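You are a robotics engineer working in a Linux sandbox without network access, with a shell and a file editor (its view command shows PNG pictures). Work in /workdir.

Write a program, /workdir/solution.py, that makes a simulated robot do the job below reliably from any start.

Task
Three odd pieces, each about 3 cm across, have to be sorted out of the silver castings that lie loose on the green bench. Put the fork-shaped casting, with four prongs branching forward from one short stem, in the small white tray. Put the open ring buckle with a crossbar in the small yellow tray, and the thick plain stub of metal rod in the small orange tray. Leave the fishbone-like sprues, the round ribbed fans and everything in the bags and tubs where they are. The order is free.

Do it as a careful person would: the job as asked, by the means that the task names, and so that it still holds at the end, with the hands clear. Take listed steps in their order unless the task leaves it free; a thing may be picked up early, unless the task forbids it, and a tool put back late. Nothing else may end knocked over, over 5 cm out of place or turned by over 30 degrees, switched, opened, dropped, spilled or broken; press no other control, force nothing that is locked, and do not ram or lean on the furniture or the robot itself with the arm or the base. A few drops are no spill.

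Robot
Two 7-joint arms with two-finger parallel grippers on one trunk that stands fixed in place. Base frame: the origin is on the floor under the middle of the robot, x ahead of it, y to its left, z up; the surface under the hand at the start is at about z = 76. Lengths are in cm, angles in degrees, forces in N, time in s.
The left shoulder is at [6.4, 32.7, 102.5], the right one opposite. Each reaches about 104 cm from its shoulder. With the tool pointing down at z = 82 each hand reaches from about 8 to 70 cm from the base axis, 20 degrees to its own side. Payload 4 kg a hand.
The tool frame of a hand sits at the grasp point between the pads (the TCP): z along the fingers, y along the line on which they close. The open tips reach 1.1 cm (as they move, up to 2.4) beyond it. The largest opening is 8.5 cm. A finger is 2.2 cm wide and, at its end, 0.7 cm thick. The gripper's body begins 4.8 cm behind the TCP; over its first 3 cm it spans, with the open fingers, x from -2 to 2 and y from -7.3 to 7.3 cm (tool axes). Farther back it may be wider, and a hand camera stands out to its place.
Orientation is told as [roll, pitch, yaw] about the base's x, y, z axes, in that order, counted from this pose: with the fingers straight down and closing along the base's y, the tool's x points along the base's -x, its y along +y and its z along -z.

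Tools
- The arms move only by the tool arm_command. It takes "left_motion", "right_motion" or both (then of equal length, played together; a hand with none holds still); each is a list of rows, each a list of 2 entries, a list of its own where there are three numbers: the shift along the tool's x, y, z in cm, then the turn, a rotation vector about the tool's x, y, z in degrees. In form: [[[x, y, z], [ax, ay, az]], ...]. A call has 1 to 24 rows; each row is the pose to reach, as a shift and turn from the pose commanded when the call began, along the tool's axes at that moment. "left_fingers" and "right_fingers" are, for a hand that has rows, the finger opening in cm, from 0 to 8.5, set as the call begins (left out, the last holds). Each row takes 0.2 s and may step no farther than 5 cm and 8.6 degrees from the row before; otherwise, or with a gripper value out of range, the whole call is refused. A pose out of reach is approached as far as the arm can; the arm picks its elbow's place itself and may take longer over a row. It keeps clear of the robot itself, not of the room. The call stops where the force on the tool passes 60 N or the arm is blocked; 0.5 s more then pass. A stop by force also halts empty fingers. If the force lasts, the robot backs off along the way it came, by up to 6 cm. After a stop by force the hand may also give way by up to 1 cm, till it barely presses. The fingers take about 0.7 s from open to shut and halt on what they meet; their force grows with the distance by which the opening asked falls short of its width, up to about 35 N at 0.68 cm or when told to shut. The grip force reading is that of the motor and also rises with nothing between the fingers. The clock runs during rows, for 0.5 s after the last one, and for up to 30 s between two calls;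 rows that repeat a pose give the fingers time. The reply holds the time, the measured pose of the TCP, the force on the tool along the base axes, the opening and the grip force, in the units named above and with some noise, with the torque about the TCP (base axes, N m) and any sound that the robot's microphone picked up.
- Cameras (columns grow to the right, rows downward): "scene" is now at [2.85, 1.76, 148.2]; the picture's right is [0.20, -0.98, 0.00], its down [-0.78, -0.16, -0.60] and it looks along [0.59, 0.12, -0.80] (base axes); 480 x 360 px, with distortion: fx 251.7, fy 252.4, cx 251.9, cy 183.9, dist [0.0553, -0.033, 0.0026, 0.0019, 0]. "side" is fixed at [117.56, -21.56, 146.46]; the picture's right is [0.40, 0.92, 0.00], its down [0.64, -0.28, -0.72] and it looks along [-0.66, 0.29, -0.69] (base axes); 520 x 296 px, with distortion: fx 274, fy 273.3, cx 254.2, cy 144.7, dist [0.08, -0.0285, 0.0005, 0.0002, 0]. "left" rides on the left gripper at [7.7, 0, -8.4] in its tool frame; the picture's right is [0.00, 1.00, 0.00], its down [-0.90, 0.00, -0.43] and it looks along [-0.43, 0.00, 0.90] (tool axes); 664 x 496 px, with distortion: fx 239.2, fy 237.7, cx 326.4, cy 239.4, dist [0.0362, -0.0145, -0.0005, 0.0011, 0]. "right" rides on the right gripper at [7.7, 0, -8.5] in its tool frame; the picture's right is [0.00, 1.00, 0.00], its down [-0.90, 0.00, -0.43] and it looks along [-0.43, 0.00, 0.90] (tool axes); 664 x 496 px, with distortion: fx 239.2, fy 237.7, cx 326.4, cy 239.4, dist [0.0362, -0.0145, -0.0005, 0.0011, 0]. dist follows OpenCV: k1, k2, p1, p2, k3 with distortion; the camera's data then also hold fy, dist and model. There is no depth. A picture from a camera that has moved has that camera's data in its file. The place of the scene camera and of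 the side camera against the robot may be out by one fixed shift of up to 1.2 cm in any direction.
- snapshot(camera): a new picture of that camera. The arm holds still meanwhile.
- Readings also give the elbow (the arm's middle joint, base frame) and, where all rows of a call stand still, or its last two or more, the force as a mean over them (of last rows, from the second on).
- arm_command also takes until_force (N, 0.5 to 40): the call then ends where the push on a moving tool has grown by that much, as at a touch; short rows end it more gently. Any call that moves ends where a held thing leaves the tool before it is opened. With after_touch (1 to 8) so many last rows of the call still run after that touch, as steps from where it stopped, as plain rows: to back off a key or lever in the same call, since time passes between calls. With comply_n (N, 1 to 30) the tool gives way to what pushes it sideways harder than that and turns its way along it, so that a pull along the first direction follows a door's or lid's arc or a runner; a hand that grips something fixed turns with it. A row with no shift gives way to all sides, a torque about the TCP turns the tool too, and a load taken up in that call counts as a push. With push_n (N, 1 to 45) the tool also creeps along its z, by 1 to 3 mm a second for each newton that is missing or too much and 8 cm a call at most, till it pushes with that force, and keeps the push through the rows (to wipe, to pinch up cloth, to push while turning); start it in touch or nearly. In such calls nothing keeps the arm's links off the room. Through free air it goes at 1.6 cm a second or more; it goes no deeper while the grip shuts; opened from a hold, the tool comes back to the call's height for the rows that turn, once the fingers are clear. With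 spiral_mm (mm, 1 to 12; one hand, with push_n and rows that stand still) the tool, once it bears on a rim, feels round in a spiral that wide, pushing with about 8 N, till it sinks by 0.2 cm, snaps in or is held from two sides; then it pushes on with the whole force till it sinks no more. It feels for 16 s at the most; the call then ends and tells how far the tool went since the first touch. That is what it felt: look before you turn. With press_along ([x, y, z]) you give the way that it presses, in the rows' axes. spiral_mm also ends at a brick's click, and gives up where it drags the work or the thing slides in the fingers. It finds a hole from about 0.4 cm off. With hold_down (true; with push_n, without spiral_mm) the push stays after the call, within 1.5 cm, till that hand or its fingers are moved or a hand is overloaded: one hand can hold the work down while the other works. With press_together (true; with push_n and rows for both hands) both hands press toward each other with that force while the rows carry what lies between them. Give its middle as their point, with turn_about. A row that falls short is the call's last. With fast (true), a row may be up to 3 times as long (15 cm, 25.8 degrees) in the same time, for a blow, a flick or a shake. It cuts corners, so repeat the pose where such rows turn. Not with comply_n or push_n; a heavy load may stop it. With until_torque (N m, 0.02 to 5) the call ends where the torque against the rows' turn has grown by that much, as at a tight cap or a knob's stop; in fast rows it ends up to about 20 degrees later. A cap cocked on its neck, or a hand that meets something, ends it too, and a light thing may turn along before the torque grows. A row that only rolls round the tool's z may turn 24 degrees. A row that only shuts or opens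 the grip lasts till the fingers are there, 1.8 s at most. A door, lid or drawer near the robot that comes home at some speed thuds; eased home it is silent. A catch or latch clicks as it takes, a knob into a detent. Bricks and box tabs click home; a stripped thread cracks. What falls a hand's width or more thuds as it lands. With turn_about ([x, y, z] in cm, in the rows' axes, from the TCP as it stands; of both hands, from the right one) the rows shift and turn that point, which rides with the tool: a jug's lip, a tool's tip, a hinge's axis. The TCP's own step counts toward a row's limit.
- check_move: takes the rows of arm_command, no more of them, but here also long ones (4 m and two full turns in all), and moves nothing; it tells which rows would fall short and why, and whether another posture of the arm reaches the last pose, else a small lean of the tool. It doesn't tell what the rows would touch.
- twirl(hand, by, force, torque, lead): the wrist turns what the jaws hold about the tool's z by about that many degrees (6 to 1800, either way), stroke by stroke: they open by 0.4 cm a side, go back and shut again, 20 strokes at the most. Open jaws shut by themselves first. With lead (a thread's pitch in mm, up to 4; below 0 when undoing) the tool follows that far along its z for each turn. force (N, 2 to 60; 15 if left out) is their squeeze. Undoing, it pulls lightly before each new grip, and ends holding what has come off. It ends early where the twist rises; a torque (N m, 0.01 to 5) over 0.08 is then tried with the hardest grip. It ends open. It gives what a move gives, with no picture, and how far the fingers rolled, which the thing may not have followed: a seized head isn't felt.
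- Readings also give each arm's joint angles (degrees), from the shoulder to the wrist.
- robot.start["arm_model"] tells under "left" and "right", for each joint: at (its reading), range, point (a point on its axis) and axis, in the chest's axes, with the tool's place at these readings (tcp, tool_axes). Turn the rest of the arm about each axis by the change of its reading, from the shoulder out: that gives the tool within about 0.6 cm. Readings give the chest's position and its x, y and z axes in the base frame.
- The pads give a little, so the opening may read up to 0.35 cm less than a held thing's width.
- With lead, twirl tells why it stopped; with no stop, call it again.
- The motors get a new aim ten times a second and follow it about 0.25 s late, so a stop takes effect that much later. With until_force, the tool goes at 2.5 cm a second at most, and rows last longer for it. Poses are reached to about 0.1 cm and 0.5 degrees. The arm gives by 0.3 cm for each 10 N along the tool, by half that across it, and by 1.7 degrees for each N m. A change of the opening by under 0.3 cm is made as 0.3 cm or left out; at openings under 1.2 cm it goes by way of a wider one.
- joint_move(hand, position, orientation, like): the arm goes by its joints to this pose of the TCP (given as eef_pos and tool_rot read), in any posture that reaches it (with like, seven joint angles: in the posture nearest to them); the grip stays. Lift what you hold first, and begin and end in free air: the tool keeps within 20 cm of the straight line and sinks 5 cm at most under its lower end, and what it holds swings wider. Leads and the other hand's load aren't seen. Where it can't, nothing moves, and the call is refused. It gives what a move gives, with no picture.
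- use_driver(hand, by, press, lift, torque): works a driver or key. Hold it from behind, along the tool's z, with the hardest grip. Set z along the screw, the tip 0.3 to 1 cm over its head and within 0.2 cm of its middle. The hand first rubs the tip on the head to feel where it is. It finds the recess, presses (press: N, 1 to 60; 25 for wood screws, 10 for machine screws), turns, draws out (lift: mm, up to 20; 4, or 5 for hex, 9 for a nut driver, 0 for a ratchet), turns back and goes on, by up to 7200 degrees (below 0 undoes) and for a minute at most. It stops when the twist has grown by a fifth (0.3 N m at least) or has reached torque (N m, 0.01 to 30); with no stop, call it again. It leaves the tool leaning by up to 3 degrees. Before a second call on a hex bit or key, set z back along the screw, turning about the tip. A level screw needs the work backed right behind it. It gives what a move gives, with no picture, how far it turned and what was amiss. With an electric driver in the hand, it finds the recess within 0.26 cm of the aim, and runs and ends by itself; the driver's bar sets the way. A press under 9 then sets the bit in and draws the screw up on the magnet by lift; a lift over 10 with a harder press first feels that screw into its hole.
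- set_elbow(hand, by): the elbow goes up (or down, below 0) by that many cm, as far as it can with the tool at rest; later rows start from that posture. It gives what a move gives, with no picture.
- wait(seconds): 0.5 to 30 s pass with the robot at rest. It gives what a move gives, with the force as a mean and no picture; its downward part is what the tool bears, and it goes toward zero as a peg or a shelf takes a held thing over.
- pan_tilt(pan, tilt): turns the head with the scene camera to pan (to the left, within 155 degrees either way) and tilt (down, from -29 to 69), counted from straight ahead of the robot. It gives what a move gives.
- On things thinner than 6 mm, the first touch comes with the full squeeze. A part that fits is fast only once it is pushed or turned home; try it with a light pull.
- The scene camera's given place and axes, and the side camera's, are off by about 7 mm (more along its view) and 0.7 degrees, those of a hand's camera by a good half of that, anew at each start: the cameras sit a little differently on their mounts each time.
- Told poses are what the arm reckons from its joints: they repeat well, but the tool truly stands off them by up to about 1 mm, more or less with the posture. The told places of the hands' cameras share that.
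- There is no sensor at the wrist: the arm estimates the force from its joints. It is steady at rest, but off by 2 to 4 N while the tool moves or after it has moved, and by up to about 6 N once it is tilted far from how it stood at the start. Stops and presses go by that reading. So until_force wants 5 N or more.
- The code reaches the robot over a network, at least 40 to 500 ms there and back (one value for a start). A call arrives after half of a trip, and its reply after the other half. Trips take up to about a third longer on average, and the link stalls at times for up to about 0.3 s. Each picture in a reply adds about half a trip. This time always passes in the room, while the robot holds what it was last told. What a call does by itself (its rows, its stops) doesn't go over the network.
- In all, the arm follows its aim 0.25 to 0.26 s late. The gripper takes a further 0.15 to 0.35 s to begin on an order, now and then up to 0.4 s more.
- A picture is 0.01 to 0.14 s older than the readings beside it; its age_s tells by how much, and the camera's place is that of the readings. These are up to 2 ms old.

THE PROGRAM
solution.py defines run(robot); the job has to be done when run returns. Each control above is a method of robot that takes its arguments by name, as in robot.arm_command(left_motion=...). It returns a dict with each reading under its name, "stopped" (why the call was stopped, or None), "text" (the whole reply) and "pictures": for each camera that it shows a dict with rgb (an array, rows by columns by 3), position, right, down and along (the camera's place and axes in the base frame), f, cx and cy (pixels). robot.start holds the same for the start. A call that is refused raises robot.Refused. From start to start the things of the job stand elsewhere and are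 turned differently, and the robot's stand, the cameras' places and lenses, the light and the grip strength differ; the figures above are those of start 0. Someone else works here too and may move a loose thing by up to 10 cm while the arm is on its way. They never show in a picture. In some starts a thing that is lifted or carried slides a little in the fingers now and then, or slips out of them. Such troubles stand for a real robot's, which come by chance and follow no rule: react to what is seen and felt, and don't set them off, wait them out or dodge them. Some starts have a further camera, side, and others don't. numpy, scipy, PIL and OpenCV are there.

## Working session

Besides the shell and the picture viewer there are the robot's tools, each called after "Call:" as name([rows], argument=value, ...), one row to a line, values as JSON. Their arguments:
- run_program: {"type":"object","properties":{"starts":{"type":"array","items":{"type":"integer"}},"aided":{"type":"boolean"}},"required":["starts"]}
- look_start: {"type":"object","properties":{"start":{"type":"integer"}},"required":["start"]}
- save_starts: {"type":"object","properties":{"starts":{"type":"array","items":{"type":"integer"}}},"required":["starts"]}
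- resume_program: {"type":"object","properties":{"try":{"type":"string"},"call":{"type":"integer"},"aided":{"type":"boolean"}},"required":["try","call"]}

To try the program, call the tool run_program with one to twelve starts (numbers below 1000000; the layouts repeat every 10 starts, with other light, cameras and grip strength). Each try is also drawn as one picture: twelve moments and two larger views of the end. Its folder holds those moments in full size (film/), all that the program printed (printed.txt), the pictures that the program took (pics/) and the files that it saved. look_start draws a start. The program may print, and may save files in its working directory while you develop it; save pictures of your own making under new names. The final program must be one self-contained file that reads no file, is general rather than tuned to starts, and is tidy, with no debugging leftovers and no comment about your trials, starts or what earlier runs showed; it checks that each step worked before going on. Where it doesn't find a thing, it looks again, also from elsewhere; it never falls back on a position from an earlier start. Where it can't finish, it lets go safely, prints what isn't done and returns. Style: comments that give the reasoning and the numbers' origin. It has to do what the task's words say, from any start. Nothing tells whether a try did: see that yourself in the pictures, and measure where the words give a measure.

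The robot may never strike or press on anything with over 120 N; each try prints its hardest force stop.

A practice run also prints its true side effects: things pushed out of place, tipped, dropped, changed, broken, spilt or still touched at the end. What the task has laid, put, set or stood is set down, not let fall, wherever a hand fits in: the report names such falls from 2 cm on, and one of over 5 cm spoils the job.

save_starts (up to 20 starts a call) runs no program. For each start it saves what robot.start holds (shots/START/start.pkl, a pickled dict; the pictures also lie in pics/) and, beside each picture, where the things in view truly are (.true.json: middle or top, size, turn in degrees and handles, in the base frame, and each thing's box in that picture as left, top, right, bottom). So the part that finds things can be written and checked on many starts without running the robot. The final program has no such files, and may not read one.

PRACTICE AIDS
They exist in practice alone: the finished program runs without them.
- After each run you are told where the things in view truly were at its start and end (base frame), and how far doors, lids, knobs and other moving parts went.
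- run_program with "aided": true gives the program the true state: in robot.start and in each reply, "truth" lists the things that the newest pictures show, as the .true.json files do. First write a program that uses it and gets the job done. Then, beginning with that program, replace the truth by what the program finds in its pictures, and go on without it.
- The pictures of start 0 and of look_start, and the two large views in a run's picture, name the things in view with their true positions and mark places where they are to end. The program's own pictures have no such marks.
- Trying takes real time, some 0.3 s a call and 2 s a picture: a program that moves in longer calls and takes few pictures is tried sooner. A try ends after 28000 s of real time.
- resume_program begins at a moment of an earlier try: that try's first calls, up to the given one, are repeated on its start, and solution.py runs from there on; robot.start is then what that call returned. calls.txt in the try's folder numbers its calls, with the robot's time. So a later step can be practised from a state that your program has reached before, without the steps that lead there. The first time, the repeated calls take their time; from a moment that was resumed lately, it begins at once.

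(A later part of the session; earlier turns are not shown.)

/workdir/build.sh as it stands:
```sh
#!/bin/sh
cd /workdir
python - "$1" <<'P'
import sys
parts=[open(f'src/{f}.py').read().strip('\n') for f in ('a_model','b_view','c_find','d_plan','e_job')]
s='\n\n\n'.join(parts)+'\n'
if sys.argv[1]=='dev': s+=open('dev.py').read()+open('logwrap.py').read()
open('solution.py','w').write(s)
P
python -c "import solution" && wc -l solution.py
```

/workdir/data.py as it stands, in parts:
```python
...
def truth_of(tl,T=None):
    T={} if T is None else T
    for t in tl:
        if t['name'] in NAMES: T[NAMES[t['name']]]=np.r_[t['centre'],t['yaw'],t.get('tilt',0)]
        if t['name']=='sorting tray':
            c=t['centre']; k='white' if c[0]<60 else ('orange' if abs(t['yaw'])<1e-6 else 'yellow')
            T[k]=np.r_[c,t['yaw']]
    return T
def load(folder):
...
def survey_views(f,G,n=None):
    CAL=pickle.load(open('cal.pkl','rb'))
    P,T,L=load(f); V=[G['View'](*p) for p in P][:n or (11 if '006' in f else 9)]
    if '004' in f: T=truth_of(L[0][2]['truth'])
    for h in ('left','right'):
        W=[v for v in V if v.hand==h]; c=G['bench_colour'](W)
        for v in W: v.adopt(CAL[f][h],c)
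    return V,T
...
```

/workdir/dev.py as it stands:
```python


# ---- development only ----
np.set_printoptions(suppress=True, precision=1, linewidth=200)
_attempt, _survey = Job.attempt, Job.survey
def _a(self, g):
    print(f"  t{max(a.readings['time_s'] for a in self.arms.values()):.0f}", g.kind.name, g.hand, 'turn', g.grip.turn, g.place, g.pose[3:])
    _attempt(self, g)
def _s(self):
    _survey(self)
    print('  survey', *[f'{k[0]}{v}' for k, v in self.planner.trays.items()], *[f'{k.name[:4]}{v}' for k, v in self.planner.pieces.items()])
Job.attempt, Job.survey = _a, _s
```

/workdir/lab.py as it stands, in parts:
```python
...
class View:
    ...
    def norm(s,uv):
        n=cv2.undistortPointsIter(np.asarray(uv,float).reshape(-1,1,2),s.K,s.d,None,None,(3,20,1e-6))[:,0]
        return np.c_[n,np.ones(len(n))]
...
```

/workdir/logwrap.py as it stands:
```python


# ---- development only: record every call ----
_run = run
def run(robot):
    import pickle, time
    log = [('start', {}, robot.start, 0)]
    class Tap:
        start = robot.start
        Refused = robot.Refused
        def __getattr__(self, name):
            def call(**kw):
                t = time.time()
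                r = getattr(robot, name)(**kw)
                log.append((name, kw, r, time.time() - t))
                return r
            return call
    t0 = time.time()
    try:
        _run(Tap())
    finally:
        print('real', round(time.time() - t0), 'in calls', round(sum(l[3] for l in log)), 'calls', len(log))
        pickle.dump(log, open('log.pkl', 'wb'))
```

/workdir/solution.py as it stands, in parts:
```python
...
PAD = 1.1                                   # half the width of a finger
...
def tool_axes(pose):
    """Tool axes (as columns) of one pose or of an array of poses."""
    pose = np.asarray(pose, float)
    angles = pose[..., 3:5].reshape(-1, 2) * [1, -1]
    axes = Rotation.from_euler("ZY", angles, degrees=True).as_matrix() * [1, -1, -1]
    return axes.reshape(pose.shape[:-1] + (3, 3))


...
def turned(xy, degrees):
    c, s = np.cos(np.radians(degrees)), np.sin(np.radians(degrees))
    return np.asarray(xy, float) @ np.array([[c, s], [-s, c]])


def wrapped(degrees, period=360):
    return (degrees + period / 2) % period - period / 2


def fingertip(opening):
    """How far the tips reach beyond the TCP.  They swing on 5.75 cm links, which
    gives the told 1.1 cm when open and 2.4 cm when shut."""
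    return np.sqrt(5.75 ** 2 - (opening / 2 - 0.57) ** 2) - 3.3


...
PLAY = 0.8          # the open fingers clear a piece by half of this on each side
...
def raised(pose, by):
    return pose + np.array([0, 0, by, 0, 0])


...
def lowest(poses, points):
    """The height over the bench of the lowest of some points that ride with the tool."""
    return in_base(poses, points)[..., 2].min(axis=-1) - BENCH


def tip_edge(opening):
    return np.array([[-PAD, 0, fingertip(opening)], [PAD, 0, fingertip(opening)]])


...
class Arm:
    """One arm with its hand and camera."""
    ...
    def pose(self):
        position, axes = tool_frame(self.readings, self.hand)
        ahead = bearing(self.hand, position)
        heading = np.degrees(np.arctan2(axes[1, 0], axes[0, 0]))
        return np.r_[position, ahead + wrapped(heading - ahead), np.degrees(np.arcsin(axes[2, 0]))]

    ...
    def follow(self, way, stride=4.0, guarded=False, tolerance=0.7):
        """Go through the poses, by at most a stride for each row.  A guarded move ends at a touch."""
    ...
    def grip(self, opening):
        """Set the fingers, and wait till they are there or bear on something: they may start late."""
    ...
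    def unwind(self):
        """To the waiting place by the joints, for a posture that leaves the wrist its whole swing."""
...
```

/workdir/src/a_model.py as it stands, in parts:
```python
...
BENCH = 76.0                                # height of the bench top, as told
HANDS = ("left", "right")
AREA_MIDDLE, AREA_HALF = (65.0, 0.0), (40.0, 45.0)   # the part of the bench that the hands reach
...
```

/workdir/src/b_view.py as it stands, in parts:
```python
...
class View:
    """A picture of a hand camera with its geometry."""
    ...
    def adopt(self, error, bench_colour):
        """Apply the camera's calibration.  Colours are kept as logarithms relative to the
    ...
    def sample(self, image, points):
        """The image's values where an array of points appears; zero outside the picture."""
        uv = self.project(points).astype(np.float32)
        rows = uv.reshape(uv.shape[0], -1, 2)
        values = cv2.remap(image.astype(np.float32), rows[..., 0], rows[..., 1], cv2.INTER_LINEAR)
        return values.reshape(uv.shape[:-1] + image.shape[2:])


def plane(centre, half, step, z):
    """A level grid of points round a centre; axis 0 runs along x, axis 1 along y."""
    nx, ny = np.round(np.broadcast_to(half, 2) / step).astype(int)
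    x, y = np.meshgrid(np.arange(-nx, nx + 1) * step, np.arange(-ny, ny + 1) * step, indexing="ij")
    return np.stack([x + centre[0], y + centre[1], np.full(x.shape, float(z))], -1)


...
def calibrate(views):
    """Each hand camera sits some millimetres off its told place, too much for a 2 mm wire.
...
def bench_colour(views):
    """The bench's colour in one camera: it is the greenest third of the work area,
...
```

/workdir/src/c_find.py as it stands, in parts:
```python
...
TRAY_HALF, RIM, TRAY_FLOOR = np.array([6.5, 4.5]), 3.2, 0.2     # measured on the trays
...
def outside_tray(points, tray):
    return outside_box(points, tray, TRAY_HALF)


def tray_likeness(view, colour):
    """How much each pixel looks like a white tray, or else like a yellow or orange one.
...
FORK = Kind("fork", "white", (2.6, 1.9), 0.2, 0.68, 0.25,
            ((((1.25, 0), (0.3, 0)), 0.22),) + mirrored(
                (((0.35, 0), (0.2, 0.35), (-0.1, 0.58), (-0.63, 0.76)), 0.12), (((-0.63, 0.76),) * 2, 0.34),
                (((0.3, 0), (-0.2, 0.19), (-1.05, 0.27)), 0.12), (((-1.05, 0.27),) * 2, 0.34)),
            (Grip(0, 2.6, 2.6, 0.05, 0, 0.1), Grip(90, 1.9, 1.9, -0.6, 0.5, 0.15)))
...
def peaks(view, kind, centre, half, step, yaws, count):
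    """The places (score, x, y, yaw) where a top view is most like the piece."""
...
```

View /workdir/view/m.png

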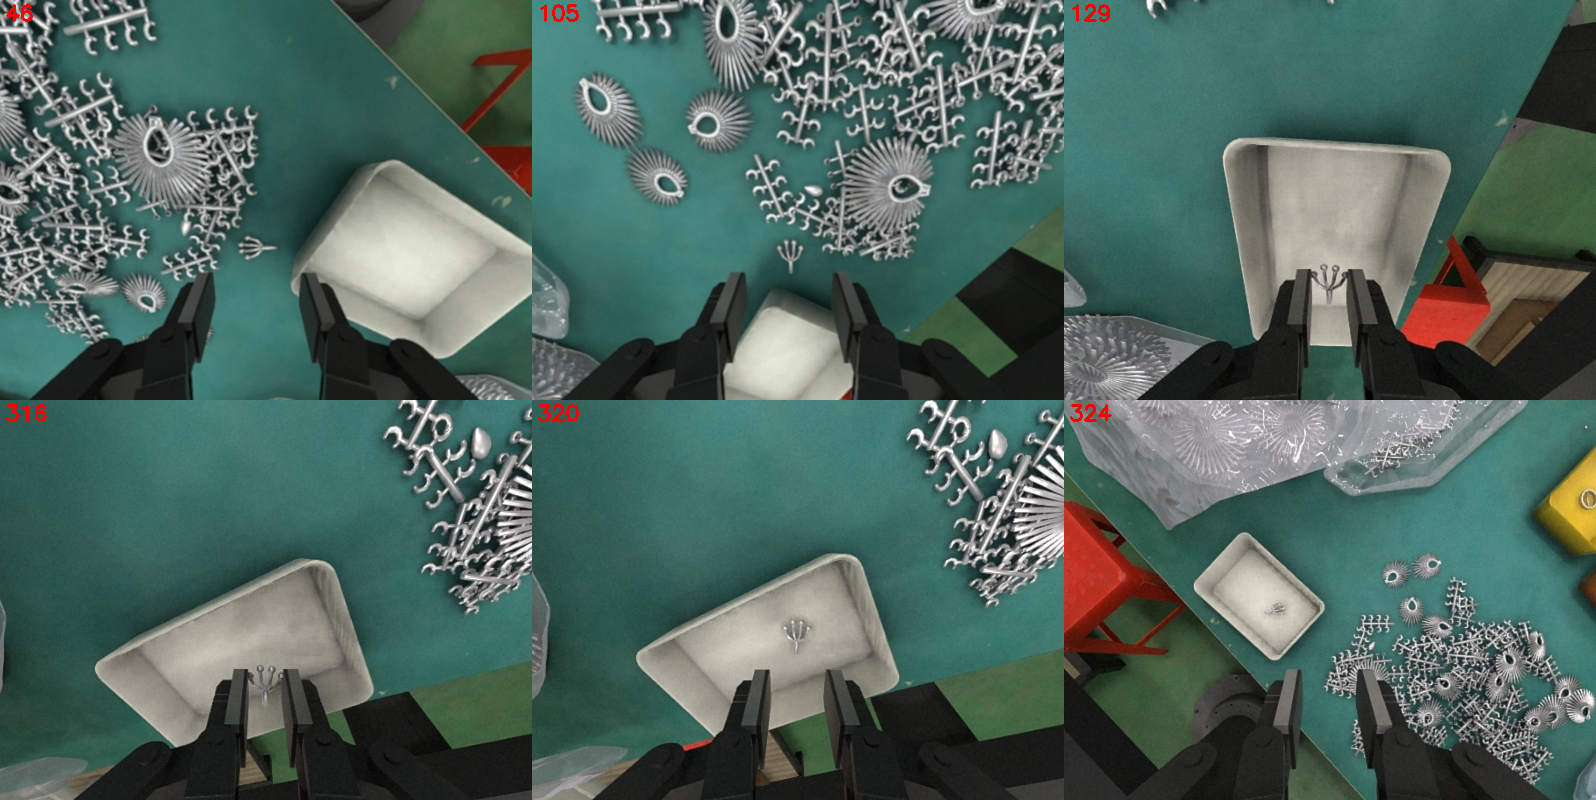

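```bash
cd /workdir && cat > grips.py <<'E'
import sys,pickle,numpy as np
for f in sys.argv[1:]:
    L=pickle.load(open(f+'/log.pkl','rb')); prev={'left':8.5,'right':8.5}; print(f)
    for i,(n,kw,r,t) in enumerate(L):
        for h in prev:
            if h+'_fingers' in kw:
                a=kw[h+'_fingers']
                if a<prev[h] and r[h+'_eef_pos'][2]<80:
                    o=[]
                    for n2,kw2,r2,t2 in L[i:i+9]:
                        if r2 is not r and h+'_fingers' in kw2: break
                        if 'time_s' in r2: o.append(f"{r2[h+'_grip_width']}/{r2[h+'_grasp_force']:.0f}"+('!' if r2['stopped'] else ''))
                    print(' ',i,f"t{r['time_s']:.0f} ask {a:.2f} Fz {r[h+'_force'][2]}",*o)
                prev[h]=a
E
python grips.py runs/007_start3 runs/007_start28; cat runs/005_start1/printed.txt | grep -E 'TRIAL|close|hold' | cut -c1-110 | head -36
cat > t19.py <<'E'
import time,pickle,sys
for f in('a_model','b_view','c_find','d_plan'): exec(open(f'src/{f}.py').read())
from data import *
def views_of(f):
    L=pickle.load(open(f+'/log.pkl','rb')); V={}; last={h:L[0][2] for h in HANDS}; TT={}
    S=[View(h,L[0][2]['pictures'][h],L[0][2]) for h in HANDS]
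    for i,(n,kw,r,t) in enumerate(L[1:],1):
        if n=='snapshot': h=kw['camera']; V[i]=View(h,r['pictures'][h],last[h]); TT[i]=truth_of(r.get('truth',[]))
        elif 'time_s' in r: last={h:r for h in HANDS}
    S+=list(V.values())[:10]
    for h,e in calibrate(S).items():
        c=bench_colour([v for v in S if v.hand==h])
        for v in S[:2]+list(V.values()):
            if v.hand==h: v.adopt(e,c)
    return S,V,TT
if __name__=='__main__':
    np.set_printoptions(suppress=True,linewidth=220,precision=2)
    for f in ('runs/007_start3','runs/007_start28'):
        S,V,TT=views_of(f)
        for i,v in V.items():
            if 'white' in TT[i] and v.tool[0][2]<85 and np.linalg.norm(v.tool[0][:2]-TT[i]['white'][:2])<4:
                tr=TT[i]['white'][[0,1,3]]; g=plane(tr,10,.25,BENCH+RIM); c=v.sample(v.clear,g)>.99; e=outside_tray(g,tr); t=v.sample(v.tone,g)
                for nm,m in(('in',c&(e<-.2)),('out',c&(e>.3)&(e<1.5))):
                    print(f[-3:],i,nm,'g',np.percentile(t[m][:,1],[5,50,95]),'r-g',np.percentile(t[m]@[1,-1,0],[5,50,95]),'b-g',np.percentile(t[m]@[0,-1,1],[5,50,95]))
E
python t19.py
```

```text
runs/007_start3
  32 t101 ask 0.20 Fz 2.6 0.92/20 0.92/20 0.88/21 0.88/20 0.88/20
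  50 t136 ask 2.15 Fz 4.2 2.32/17 2.32/17 2.32/16 2.32/16 2.32/17
  67 t168 ask 1.65 Fz 2.9 1.76/30 1.76/30 1.76/30 1.76/30 1.76/30 0.92/0! 1.6/0
  88 t216 ask 1.65 Fz 3.8 1.81/17 1.81/17 1.81/17 1.81/17 1.81/17 1.81/17 1.81/17
  110 t268 ask 1.65 Fz 3.4 1.81/17 1.81/17 1.81/16 1.81/17 1.81/17 1.64/0! 1.64/0
  132 t314 ask 1.65 Fz 6.7 1.83/16 1.83/16 1.83/16 1.83/17 1.83/17 1.83/16 1.83/17
  201 t484 ask 1.65 Fz 5.4 1.83/18 1.83/17 1.83/17 1.83/18 1.83/17 1.83/17 1.83/16
runs/007_start28
  32 t95 ask 2.35 Fz 3.1 2.48/34 2.48/41 2.48/41 2.32/0!
  63 t160 ask 0.20 Fz 3.9 0.92/33 0.92/33 0.92/33 0.88/33 0.88/33 0.88/33
  109 t248 ask 1.65 Fz 8.8 1.8/41 1.8/3!
  125 t278 ask 1.65 Fz 2.5 1.76/6 1.76/6 1.76/6 1.76/5 1.76/6 1.76/6 1.76/6
  146 t314 ask 1.65 Fz 4.7 1.76/18 1.76/4! 1.76/4
  176 t375 ask 1.50 Fz 3.5 1.72/20 1.72/20 1.72/19 1.72/19 1.72/19 1.72/19
  196 t412 ask 1.65 Fz 7.6 1.76/2 1.76/2
  212 t442 ask 1.65 Fz 1.8 1.76/43 1.76/43 1.68/0!
  279 t583 ask 1.65 Fz 3.3 1.76/40 1.76/43 1.68/0!
  296 t618 ask 1.65 Fz 7.6 1.76/20 1.76/3!
  312 t652 ask 1.65 Fz 1.9 1.8/21 1.8/43 1.8/43 1.8/43 1.8/43
TRIAL four-prong sprue (0, 0, 1.1, -0.12, 0.25) hd 12.0 [69.7, -8.4, 76.2] -168.0
  close z78.40 Fz4.2 w1.8 g17.0 [69.7, -8.5, 76.2] y-163.0 t0 
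  hold  z79.93 Fz-0.9 w1.8 g17.1 [69.1, -8.5, 77.7] y-163.0 t0 
TRIAL four-prong sprue (1, 0, 1.1, -0.12, 0.25) hd 107.0 [69.0, -8.5, 76.2] -163.0
  close z78.38 Fz4.8 w2.52 g17.6 [69.0, -8.5, 76.2] y-163.0 t0 
  hold  z79.81 Fz1.6 w2.52 g17.9 [69.8, -8.4, 77.6] y-163.0 t0 
TRIAL four-prong sprue (0, 0, 1.1, -0.12, 9) hd 18.0 [69.8, -8.6, 76.2] -162.0
  close z78.44 Fz4.5 w1.8 g37.0 [69.8, -8.7, 76.2] y-164.0 t1 
  hold  z79.93 Fz1.5 w1.8 g37.0 [69.1, -8.5, 77.7] y-163.0 t1 
TRIAL four-prong sprue (0, 0, 1.1, 0.12, 0.25) hd 16.0 [69.1, -8.5, 76.2] -164.0
  close z78.50 Fz1.6 w1.77 g4.0 [69.1, -8.4, 76.2] y-163.0 t0 
TRIAL four-prong sprue (0, 8, 0.5, -0.12, 0.25) hd 17.0 [69.1, -8.5, 76.2] -163.0
  close z78.53 Fz4.1 w1.77 g12.7 [69.1, -8.5, 76.2] y-162.0 t0 
  hold  z79.94 Fz0.3 w1.77 g13.2 [69.1, -8.6, 77.6] y-162.0 t0 
TRIAL four-prong sprue (1, 8, 0.5, -0.12, 0.25) hd 108.0 [69.1, -8.6, 76.2] -162.0
  close z78.50 Fz6.4 w2.49 g18.2 [69.1, -8.6, 76.2] y-162.0 t1 
  hold  z80.01 Fz2.1 w2.49 g36.0 [69.8, -8.3, 77.7] y-162.0 t1 
TRIAL four-prong sprue (0, 17, 0.3, -0.12, 0.25) hd 18.0 [69.6, -8.3, 76.2] -162.0
  close z78.62 Fz3.0 w1.77 g2.6 [69.5, -8.2, 76.2] y-160.0 t0 
TRIAL four-prong sprue (0, 17, 0.6, -0.12, 0.25) hd 20.0 [69.6, -8.4, 76.2] -160.0
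  close z78.61 Fz2.3 w1.77 g3.1 [69.5, -8.3, 76.2] y-158.0 t0 
TRIAL four-prong sprue (1, 17, 0.3, -0.12, 0.25) hd -69.0 [69.6, -8.5, 76.2] -159.0
  close z78.56 Fz2.4 w3.28 g2.8 [69.7, -8.5, 76.2] y-159.0 t0 
  hold  z80.08 Fz0.0 w2.35 g0.0 [69.6, -8.6, 76.2] y-158.0 t0 
TRIAL four-prong sprue (0, 17, 0.3, -0.12, 0.15) hd 22.0 [69.6, -8.6, 76.2] -158.0
  close z78.61 Fz6.0 w1.8 g0.0 [69.6, -8.6, 76.2] y-158.0 t0 
TRIAL four-prong sprue (0, 17, 0.3, -0.12, 9) hd 22.0 [69.6, -8.6, 76.2] -158.0
  close z78.63 Fz6.3 w1.77 g37.1 [69.6, -8.6, 76.2] y-158.0 t0 
  hold  z80.06 Fz-0.8 w0.0 g27.8 [66.9, -9.1, 76.2] y-175.0 t0 STOP and): the held thing left the tool;
TRIAL four-prong sprue (0, 28, 0.25, -0.12, 0.25) hd 5.0 [66.9, -9.1, 76.2] -175.0
  close z78.65 Fz5.3 w1.77 g25.1 [66.9, -9.1, 76.2] y-174.0 t0 
rt3 71 in g [-0.15  0.24  0.49] r-g [0.58 0.59 0.6 ] b-g [0.02 0.04 0.05]
rt3 71 out g [-0.57 -0.24 -0.01] r-g [-0.08  0.    0.57] b-g [-0.26  0.03  0.07]
rt3 92 in g [-0.24  0.15  0.43] r-g [0.58 0.59 0.6 ] b-g [0.01 0.03 0.05]
rt3 92 out g [-1.29 -0.3  -0.01] r-g [-0.06  0.03  1.9 ] b-g [-0.35  0.01  0.06]
rt3 114 in g [-0.17  0.22  0.48] r-g [0.6  0.61 0.62] b-g [-0.02  0.01  0.02]
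rt3 114 out g [-0.68 -0.25 -0.04] r-g [-0.06  0.02  0.61] b-g [-0.32 -0.    0.04]
rt3 136 in g [-0.18  0.19  0.47] r-g [0.58 0.59 0.6 ] b-g [0.01 0.04 0.05]
rt3 136 out g [-0.99 -0.35 -0.02] r-g [-0.06  0.02  1.83] b-g [-0.34  0.01  0.06]
rt3 205 in g [-0.28  0.21  0.43] r-g [0.58 0.59 0.6 ] b-g [0.01 0.04 0.05]
rt3 205 out g [-1.53 -0.33 -0.07] r-g [-0.09  0.01  1.71] b-g [-0.43  0.02  0.06]
t28 129 in g [-0.09  0.33  0.5 ] r-g [0.6  0.61 0.62] b-g [-0.01  0.01  0.03]
t28 129 out g [-1.01 -0.2   0.05] r-g [-0.06  0.03  1.77] b-g [-0.32  0.01  0.04]
t28 316 in g [0.08 0.4  0.61] r-g [0.6  0.61 0.62] b-g [-0.01  0.01  0.03]
t28 316 out g [-1.19 -0.15  0.06] r-g [-0.09 -0.    0.55] b-g [-0.32  0.    0.04]
t28 320 in g [0.15 0.41 0.62] r-g [0.6  0.61 0.62] b-g [-0.01  0.01  0.03]
t28 320 out g [-1.06 -0.14  0.07] r-g [-0.1   0.01  0.57] b-g [-0.32  0.    0.04]
```

```bash
cd /workdir && cat > exp3.py <<'E'


def run(robot):
    arms={h:Arm(robot,h) for h in HANDS}
    for a in arms.values(): a.unwind()
    a=arms['right']; a.follow([(62,-12,98,0,15)],tolerance=3)
    def truth(name=None):
        T={t['name']:t for t in robot.snapshot(camera='right')['truth']}
        return T if name is None else T.get(name)
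    T=truth(); name=min(('ring buckle','four-prong sprue'),key=lambda n:T[n]['centre'][1]); t=T[name]
    home=np.array(t['centre'][:2])+([0,0] if name[0]=='f' else [-2,1.5])
    # turn, pitch, d, press, asked, span, along
    if name[0]=='f':
        A=lambda p,d,pr,ask=2.18:(0,p,d,pr,ask,2.6,.05)
        B=lambda p,d,pr,ask=1.48:(90,p,d,pr,ask,1.9,-.6)
        trials=[A(0,1.1,.25),B(0,1.1,.25),B(0,1.1,.5),A(8,.5,.25),B(4,.6,.25),B(4,.6,.5),B(8,.3,.25),B(8,.3,.5),A(16,.3,.25),A(16,.5,.25),A(16,.3,.5),B(14,.25,.5),A(24,.27,.25),A(24,.27,.5),A(24,.45,.5),A(0,.5,.25),B(0,.5,.25),(68,0,1.1,.25,1.4,1.9,.2),(112,0,1.1,.25,1.4,1.9,.2),(25,0,1.1,.25,2.0,2.6,.05),A(8,.5,.5),B(8,.5,.5),B(0,1.1,.1),A(0,1.1,.1),A(32,.25,.5)]
    else:
        A=lambda p,d,pr,ask=2.04:(0,p,d,pr,ask,2.4,0)
        B=lambda p,d,pr,turn=90:(turn,p,d,pr,1.42,2.4,0)
        trials=[A(0,1.1,.25),B(0,1.1,.25),B(0,1.1,.25,45),B(0,1.1,.25,135),B(0,1.1,.25,22),B(0,1.1,.25,68),B(0,1.1,.25,112),B(0,1.1,.25,158),B(0,1.1,.25,0),A(16,.3,.25),B(16,.3,.25),B(16,.3,.25,45),B(16,.3,.25,135),A(24,.27,.25),A(24,.45,.25),B(24,.27,.25),A(32,.25,.25),A(32,.25,.5),B(32,.25,.25),A(0,.5,.25),B(0,.5,.25),B(8,.5,.25,45),B(8,.5,.25,135),B(8,.5,.25,90),A(24,.27,.5)]
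    for turn,p,d,press,ask,span,along in trials:
        c=np.array(t['centre'][:2])+turned((along,0),t['yaw']); hd=15+wrapped(t['yaw']+turn+90-15,180)
        g=np.r_[0,0,0,hd,p]; g[:2]=c-(tool_axes(g)@[d-PAD,0,fingertip(ask+.3)])[:2]; g[2]=-press-lowest(g,tip_edge(span+PLAY))
        o=f'T{turn} p{p} d{d} press{press} ask{ask} hd{hd:.0f}:'
        st=lambda:f" {a.width}/{a.readings['right_grasp_force']:.0f}"
        try:
            if abs(a.pose[3]-hd)>10 or a.pose[2]>85: a.follow([raised(a.pose,max(0,82.9-a.pose[2])),raised(g,4.7)],tolerance=2)
            a.grip(span+PLAY); a.follow([raised(g,.8)],stride=1.5); a.follow([g],stride=.3,tolerance=1)
            a.grip(ask); o+=f" tip{lowest(a.pose,tip_edge(a.width)):.2f} Fz{a.readings['right_force'][2]}"+st()
            if a.holds:
                e=np.r_[home+g[:2]-t['centre'][:2],g[2]+1.5+press,hd,p]
                a.follow([raised(a.pose,1.5+press)],stride=1); o+=st()
                a.follow([e+[-2,0,0,0,0],e,e+[0,2,0,0,0],e,e+[-2,0,0,0,0],e,e,e,e,e],stride=2.5); o+=st()
                a.follow([raised(e,-1.4)],stride=.7); o+=' HELD' if a.holds else ' lost'
        except Setback as s: o+=' SETBACK '+str(s)[11:55]+st()
        a.grip(span+PLAY); a.follow([raised(a.pose,2.5)],tolerance=2)
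        old=t; t=truth(name)
        if t is None: print(o,'gone'); break
        print(o,f"turned {wrapped(t['yaw']-old['yaw']):.0f}",t['centre'])
        if np.linalg.norm(t['centre'][:2]-home)>4.5 or t['centre'][2]>76.3: break
E
./build.sh; cat exp3.py >> solution.py
```

```text
991 solution.py
```

Call:
run_program(starts=[1,14], aided=true)

```text
start 1: the program ran to its end; ended at 38 s after 21 calls; force stops 0; side effects: none; picture: runs/008_start1/film.png
truly, at the start (base frame, cm): four-prong sprue middle [69.7, -8.4, 76.2], turned -168.0 degrees; sorting tray middle [39.9, 20.7, 77.6], turned -66.0 degrees; runner stub middle [73.6, 13.1, 76.3], turned 95.0 degrees; sorting tray middle [79.0, -8.0, 77.6], turned 0.0 degrees; ring buckle middle [69.5, 4.9, 76.2], turned 175.0 degrees; sorting tray middle [81.0, 6.0, 77.6], turned -90.0 degrees; large fan pendant middle [58.4, 33.5, 79.1], turned -88.0 degrees; large fan pendant middle [58.8, 33.7, 78.7], turned 63.0 degrees; large fan pendant middle [58.5, 33.9, 78.4], turned 41.0 degrees; large fan pendant middle [58.2, 33.6, 78.0], turned 131.0 degrees; small fan pendant middle [57.5, 12.1, 76.2], turned 176.0 degrees; hoop sprue middle [46.6, 7.9, 77.1], turned -58.0 degrees; hoop sprue middle [51.3, 8.7, 76.4], turned -33.0 degrees; short hoop sprue middle [48.1, 8.7, 76.4], turned -169.0 degrees; large fan pendant middle [58.5, 33.8, 77.6], turned -84.0 degrees; large fan pendant middle [58.4, 33.6, 77.3], turned 103.0 degrees
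truly, at the end (base frame, cm): four-prong sprue middle [70.2, 0.0, 76.2], turned -166.0 degrees; sorting tray middle [39.9, 20.7, 77.6], turned -66.0 degrees; runner stub middle [73.6, 13.1, 76.3], turned 95.0 degrees; sorting tray middle [80.5, -7.4, 77.6], turned 7.0 degrees; ring buckle middle [69.5, 4.9, 76.2], turned 175.0 degrees; sorting tray middle [81.0, 6.0, 77.6], turned -90.0 degrees; small fan pendant middle [64.1, -6.3, 76.8], turned 28.0 degrees; long stud sprue middle [63.3, -9.7, 76.6], turned -102.0 degrees; stud sprue middle [64.3, -4.1, 76.6], turned -121.0 degrees; hoop sprue middle [62.5, -8.3, 76.4], turned -67.0 degrees; small fan pendant middle [63.7, -13.2, 76.4], turned 178.0 degrees; long stud sprue middle [62.5, -3.9, 76.6], turned 167.0 degrees; bud sprue middle [61.7, -6.2, 76.2], turned 25.0 degrees; medium fan pendant middle [63.4, -15.8, 76.5], turned -99.0 degrees; medium fan pendant middle [60.0, -5.6, 77.3], turned 81.0 degrees; hoop sprue middle [61.4, -2.0, 77.1], turned 177.0 degrees
T0 p0 d1.1 press0.25 ask2.18 hd102: tip0.39 Fz6.6 2.23/2 turned 0 [69.7, -8.4, 76.2]
T90 p0 d1.1 press0.25 ask1.48 hd12: tip-0.03 Fz4.3 1.51/0 turned 2 [70.2, 0.0, 76.2]

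start 14: the program ran to its end; ended at 72 s after 52 calls; force stops 0; side effects: none; picture: runs/008_start14/film.png
truly, at the start (base frame, cm): four-prong sprue middle [75.2, 3.4, 76.2], turned -5.0 degrees; sorting tray middle [46.8, 8.2, 77.6], turned 166.0 degrees; runner stub middle [73.5, -10.7, 76.3], turned 117.0 degrees; sorting tray middle [84.0, -18.0, 77.6], turned 0.0 degrees; ring buckle middle [74.3, -18.0, 76.2], turned 152.0 degrees; sorting tray middle [84.1, -2.6, 77.6], turned 71.0 degrees; bud sprue middle [45.1, -17.3, 76.5], turned 31.0 degrees; short hoop sprue middle [45.2, -12.7, 77.1], turned -148.0 degrees; short hoop sprue middle [46.7, -14.0, 77.0], turned 46.0 degrees; short hoop sprue middle [48.1, -17.4, 76.8], turned -175.0 degrees; long stud sprue middle [51.7, -21.2, 77.7], turned -162.0 degrees; large fan pendant middle [55.8, 28.2, 78.0], turned 80.0 degrees; hoop sprue middle [47.7, -16.3, 76.4], turned -66.0 degrees; hoop sprue middle [45.7, -15.7, 76.2], turned -68.0 degrees; short hoop sprue middle [48.7, -23.1, 76.6], turned 12.0 degrees; short hoop sprue middle [44.7, -11.0, 76.7], turned -158.0 degrees
truly, at the end (base frame, cm): four-prong sprue middle [75.2, 3.4, 76.2], turned -5.0 degrees; sorting tray middle [46.8, 8.2, 77.6], turned 166.0 degrees; runner stub middle [73.5, -10.7, 76.3], turned 117.0 degrees; sorting tray middle [84.0, -18.0, 77.6], turned 0.0 degrees; ring buckle middle [70.4, -16.4, 76.6], turned 131.0 degrees; sorting tray middle [84.1, -2.6, 77.6], turned 71.0 degrees; small fan pendant middle [68.7, -16.0, 76.8], turned 22.0 degrees; stud sprue middle [69.3, -14.0, 76.6], turned -122.0 degrees; long stud sprue middle [68.2, -19.8, 76.6], turned -99.0 degrees; long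 stud sprue middle [67.4, -13.9, 76.6], turned 167.0 degrees; hoop sprue middle [67.3, -18.4, 76.4], turned -64.0 degrees; bud sprue middle [66.7, -16.2, 76.2], turned 25.0 degrees; medium fan pendant middle [65.0, -15.7, 77.3], turned 81.0 degrees; hoop sprue middle [66.4, -11.9, 77.1], turned 176.0 degrees; hoop sprue middle [66.5, -12.5, 76.2], turned -83.0 degrees; small fan pendant middle [68.7, -23.2, 76.4], turned 178.0 degrees
T0 p0 d1.1 press0.25 ask2.04 hd62: tip-0.05 Fz5.7 2.36/20 2.36/20 2.36/20 HELD turned 1 [72.3, -16.7, 76.2]
T90 p0 d1.1 press0.25 ask1.42 hd-27: tip-0.05 Fz6.1 1.72/20 1.72/20 1.72/20 HELD turned 16 [72.3, -16.5, 76.2]
T45 p0 d1.1 press0.25 ask1.42 hd-56: tip-0.04 Fz7.0 2.16/33 1.72/20 1.72/19 HELD turned -30 [72.2, -16.4, 76.2]
T135 p0 d1.1 press0.25 ask1.42 hd4: tip-0.04 Fz5.7 2.12/30 2.12/30 1.12/0 lost turned -8 [70.4, -16.4, 76.6]
```

```bash
cd /workdir && cat > t20.py <<'E'
from t19 import *
np.set_printoptions(suppress=True,linewidth=220,precision=2)
import t19
def fit(views,like,centre,half,taken=()):
    grid = plane(centre, np.add(half, 8), 0.25, BENCH + RIM)
    seen = np.array([view.sample(view.clear, grid) > 0.99 for view in views])
    likeness = np.array([view.sample(like(view), grid) for view in views])
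    votes = ((likeness - 0.5) * seen).sum(axis=0) / np.maximum(seen.sum(axis=0), 1)
    for other in taken: votes[outside_tray(grid, other) < 0.3] = -0.5
    def weights(points, tray):
        edge = outside_tray(points, tray)
        inside, lip, band = edge < 0, (edge < 0) & (edge > -0.8), (edge > 0) & (edge < 1.0)
        return (inside / inside.sum() + lip / lip.sum()) / 2 - band / band.sum()
    around, yaws = plane((0, 0), 10, 0.25, 0), np.arange(0, 180, 3)
    scores = [cv2.filter2D(votes.astype(np.float32), -1, weights(around, np.array([0, 0, yaw])),borderType=cv2.BORDER_CONSTANT)[32:-32, 32:-32] for yaw in yaws]
    k, i, j = np.unravel_index(np.argmax(scores), np.shape(scores))
    tray = np.r_[grid[i + 32, j + 32, :2], yaws[k]]
    possible = (np.abs(weights(grid, tray)) * seen.any(axis=0)).sum() / 2
    return tray,scores[k][i, j]/possible,possible
def tint(v,w=.07): r,g,b=v.tone.transpose(2,0,1); return np.clip(3-np.abs(b-g)/w,0,1)
A=lambda v:tray_likeness(v,'white')
B=lambda v:(v.tone[...,0]>.25)*tint(v)
C=lambda v:(v.tone[...,0]>.25)*tint(v,.04)
D=lambda v:np.clip((v.tone[...,0]-.1)/.7,0,1)*tint(v,.05)
def rep(tag,views,T,c,h):
    o=[]
    for nm,l in zip('ABCD',(A,B,C,D)):
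        t,s,p=fit(views,l,c,h); t2,s2,p2=fit(views,l,c,h,[T[[0,1,3]]])
        o.append(f'{nm} {s:.2f} e{np.linalg.norm(t[:2]-T[:2]):.1f}/{wrapped(t[2]-T[3],180):.0f} x{s2:.2f}')
    print(tag,f'p{p:.2f}',' | '.join(o))
for f in ('runs/007_start3','runs/007_start28'):
    S,V,TT=views_of(f)
    for i,v in V.items():
        if 'white' in TT[i] and v.tool[0][2]<85 and np.linalg.norm(v.tool[0][:2]-TT[i]['white'][:2])<4: rep(f'{f[-3:]} {i}',[v],TT[i]['white'],TT[i]['white'],11)
for f in SETS[:10]:
    V,T=survey_views(f,globals()); rep(f[-3:],V,T['white'],AREA_MIDDLE,AREA_HALF)
# fork in the white tray
S,V,TT=views_of('runs/007_start28'); import copy
for i,v in V.items():
    if i>=320 and 'fork' in TT[i]:
        w=copy.copy(v); w.rgb=255-v.rgb.max(axis=2,keepdims=True)
        p=peaks(w,FORK,TT[i]['fork'][:2],3,.15,range(0,360,15),1)
        if p: s,x,y,yaw=p[0]; print(i,v.hand,np.round(s,2),np.array(peaks(w,FORK,(x,y),.24,.04,range(yaw-12,yaw+13,2),1)),TT[i]['fork'])
E
time python t20.py
```

```text
rt3 71 p0.71 A 0.44 e2.2/79 x0.84 | B 0.89 e0.2/1 x0.50 | C 0.89 e0.2/1 x0.39 | D 0.80 e0.2/1 x0.39
rt3 92 p0.75 A 0.32 e1.9/88 x0.67 | B 0.88 e0.0/1 x0.48 | C 0.90 e0.0/1 x0.66 | D 0.75 e0.0/1 x0.63
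rt3 114 p0.73 A 0.38 e2.5/1 x0.80 | B 0.88 e0.0/1 x0.52 | C 0.88 e0.0/1 x0.30 | D 0.81 e0.0/1 x0.29
rt3 136 p0.68 A 0.36 e2.1/-83 x0.75 | B 0.86 e0.2/1 x0.57 | C 0.92 e0.2/1 x0.71 | D 0.77 e0.2/1 x0.53
rt3 205 p0.66 A 0.32 e2.4/1 x0.78 | B 0.89 e0.2/1 x0.56 | C 0.89 e0.2/1 x0.70 | D 0.78 e0.2/1 x0.38
t28 129 p0.64 A 0.53 e1.5/-5 x0.87 | B 0.96 e0.2/-5 x0.37 | C 0.96 e0.2/-5 x0.87 | D 0.87 e0.2/-5 x0.83
t28 316 p0.70 A 0.65 e0.2/1 x0.74 | B 0.91 e0.2/1 x0.74 | C 0.91 e0.2/1 x0.74 | D 0.90 e0.2/1 x0.74
t28 320 p0.75 A 0.74 e0.2/1 x0.60 | B 0.91 e0.2/1 x0.60 | C 0.91 e0.2/1 x0.60 | D 0.91 e0.2/1 x0.60
t20 p1.00 A 0.76 e0.1/0 x0.38 | B 0.73 e0.1/0 x0.37 | C 0.77 e0.1/0 x0.39 | D 0.77 e0.1/0 x0.39
t21 p1.00 A 0.77 e0.4/0 x0.39 | B 0.80 e0.4/0 x0.38 | C 0.81 e0.4/0 x0.44 | D 0.81 e0.4/0 x0.43
t22 p1.00 A 0.73 e0.2/-1 x0.32 | B 0.63 e0.2/2 x0.33 | C 0.69 e0.2/2 x0.28 | D 0.74 e0.2/-1 x0.27
t23 p1.00 A 0.63 e0.3/1 x0.40 | B 0.66 e0.2/1 x0.37 | C 0.71 e0.2/1 x0.41 | D 0.71 e0.2/1 x0.42
t24 p1.00 A 0.72 e0.2/-1 x0.38 | B 0.71 e0.1/-1 x0.40 | C 0.74 e0.1/-1 x0.25 | D 0.74 e0.1/-1 x0.30
t25 p1.00 A 0.69 e0.1/0 x0.30 | B 0.69 e0.1/0 x0.31 | C 0.71 e0.1/0 x0.27 | D 0.77 e0.1/0 x0.29
t26 p1.00 A 0.76 e0.1/-1 x0.39 | B 0.74 e0.1/-1 x0.39 | C 0.78 e0.1/-1 x0.42 | D 0.83 e0.1/-1 x0.41
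t27 p1.00 A 0.67 e0.1/0 x0.37 | B 0.66 e0.2/0 x0.37 | C 0.72 e0.2/0 x0.44 | D 0.73 e0.2/0 x0.43
t28 p1.00 A 0.76 e0.1/0 x0.36 | B 0.77 e0.1/0 x0.35 | C 0.80 e0.1/0 x0.32 | D 0.80 e0.1/0 x0.36
t29 p1.00 A 0.75 e0.2/2 x0.35 | B 0.75 e0.2/5 x0.40 | C 0.77 e0.2/5 x0.40 | D 0.79 e0.2/5 x0.40
320 right 0.57 [[  0.61  47.9   13.85 156.  ]] [ 47.9  14.   76.4 159.    0. ]
324 right 0.65 [[  0.67  48.02  13.85 159.  ]] [ 47.9  14.   76.4 159.    0. ]
326 right 0.61 [[  0.62  48.09  13.77 156.  ]] [ 47.9  14.   76.4 159.    0. ]
332 right 0.64 [[  0.68  47.86  13.85 156.  ]] [ 47.9  14.   76.4 159.    0. ]
334 right 0.63 [[  0.67  47.97  13.97 157.  ]] [ 47.9  14.   76.4 159.    0. ]
344 left 0.61 [[  0.61  47.79  13.85 156.  ]] [ 47.9  14.   76.4 159.    0. ]
346 left 0.61 [[  0.59  48.24  13.47 192.  ]] [ 47.9  14.   76.4 159.    0. ]
348 left 0.68 [[  0.69  47.97  13.93 158.  ]] [ 47.9  14.   76.4 159.    0. ]
350 left 0.62 [[  0.67  48.01  13.74 159.  ]] [ 47.9  14.   76.4 159.    0. ]
352 left 0.0 [] [ 47.9  14.   76.4 159.    0. ]
357 right 0.63 [[  0.66  47.81  13.85 156.  ]] [ 47.9  14.   76.4 159.    0. ]
359 right 0.67 [[  0.69  47.97  13.97 159.  ]] [ 47.9  14.   76.4 159.    0. ]
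368 left 0.6 [[ 0.58 48.31 13.7   2.  ]] [ 47.9  14.   76.4 159.    0. ]
370 left 0.59 [[  0.58  48.12  13.7  176.  ]] [ 47.9  14.   76.4 159.    0. ]
372 left 0.66 [[  0.64  48.2   13.51 258.  ]] [ 47.9  14.   76.4 159.    0. ]
374 left 0.61 [[  0.67  47.86  13.78 159.  ]] [ 47.9  14.   76.4 159.    0. ]
376 left 0.0 [] [ 47.9  14.   76.4 159.    0. ]
real	2m52.704s
user	2m54.994s
sys	0m3.587s
```

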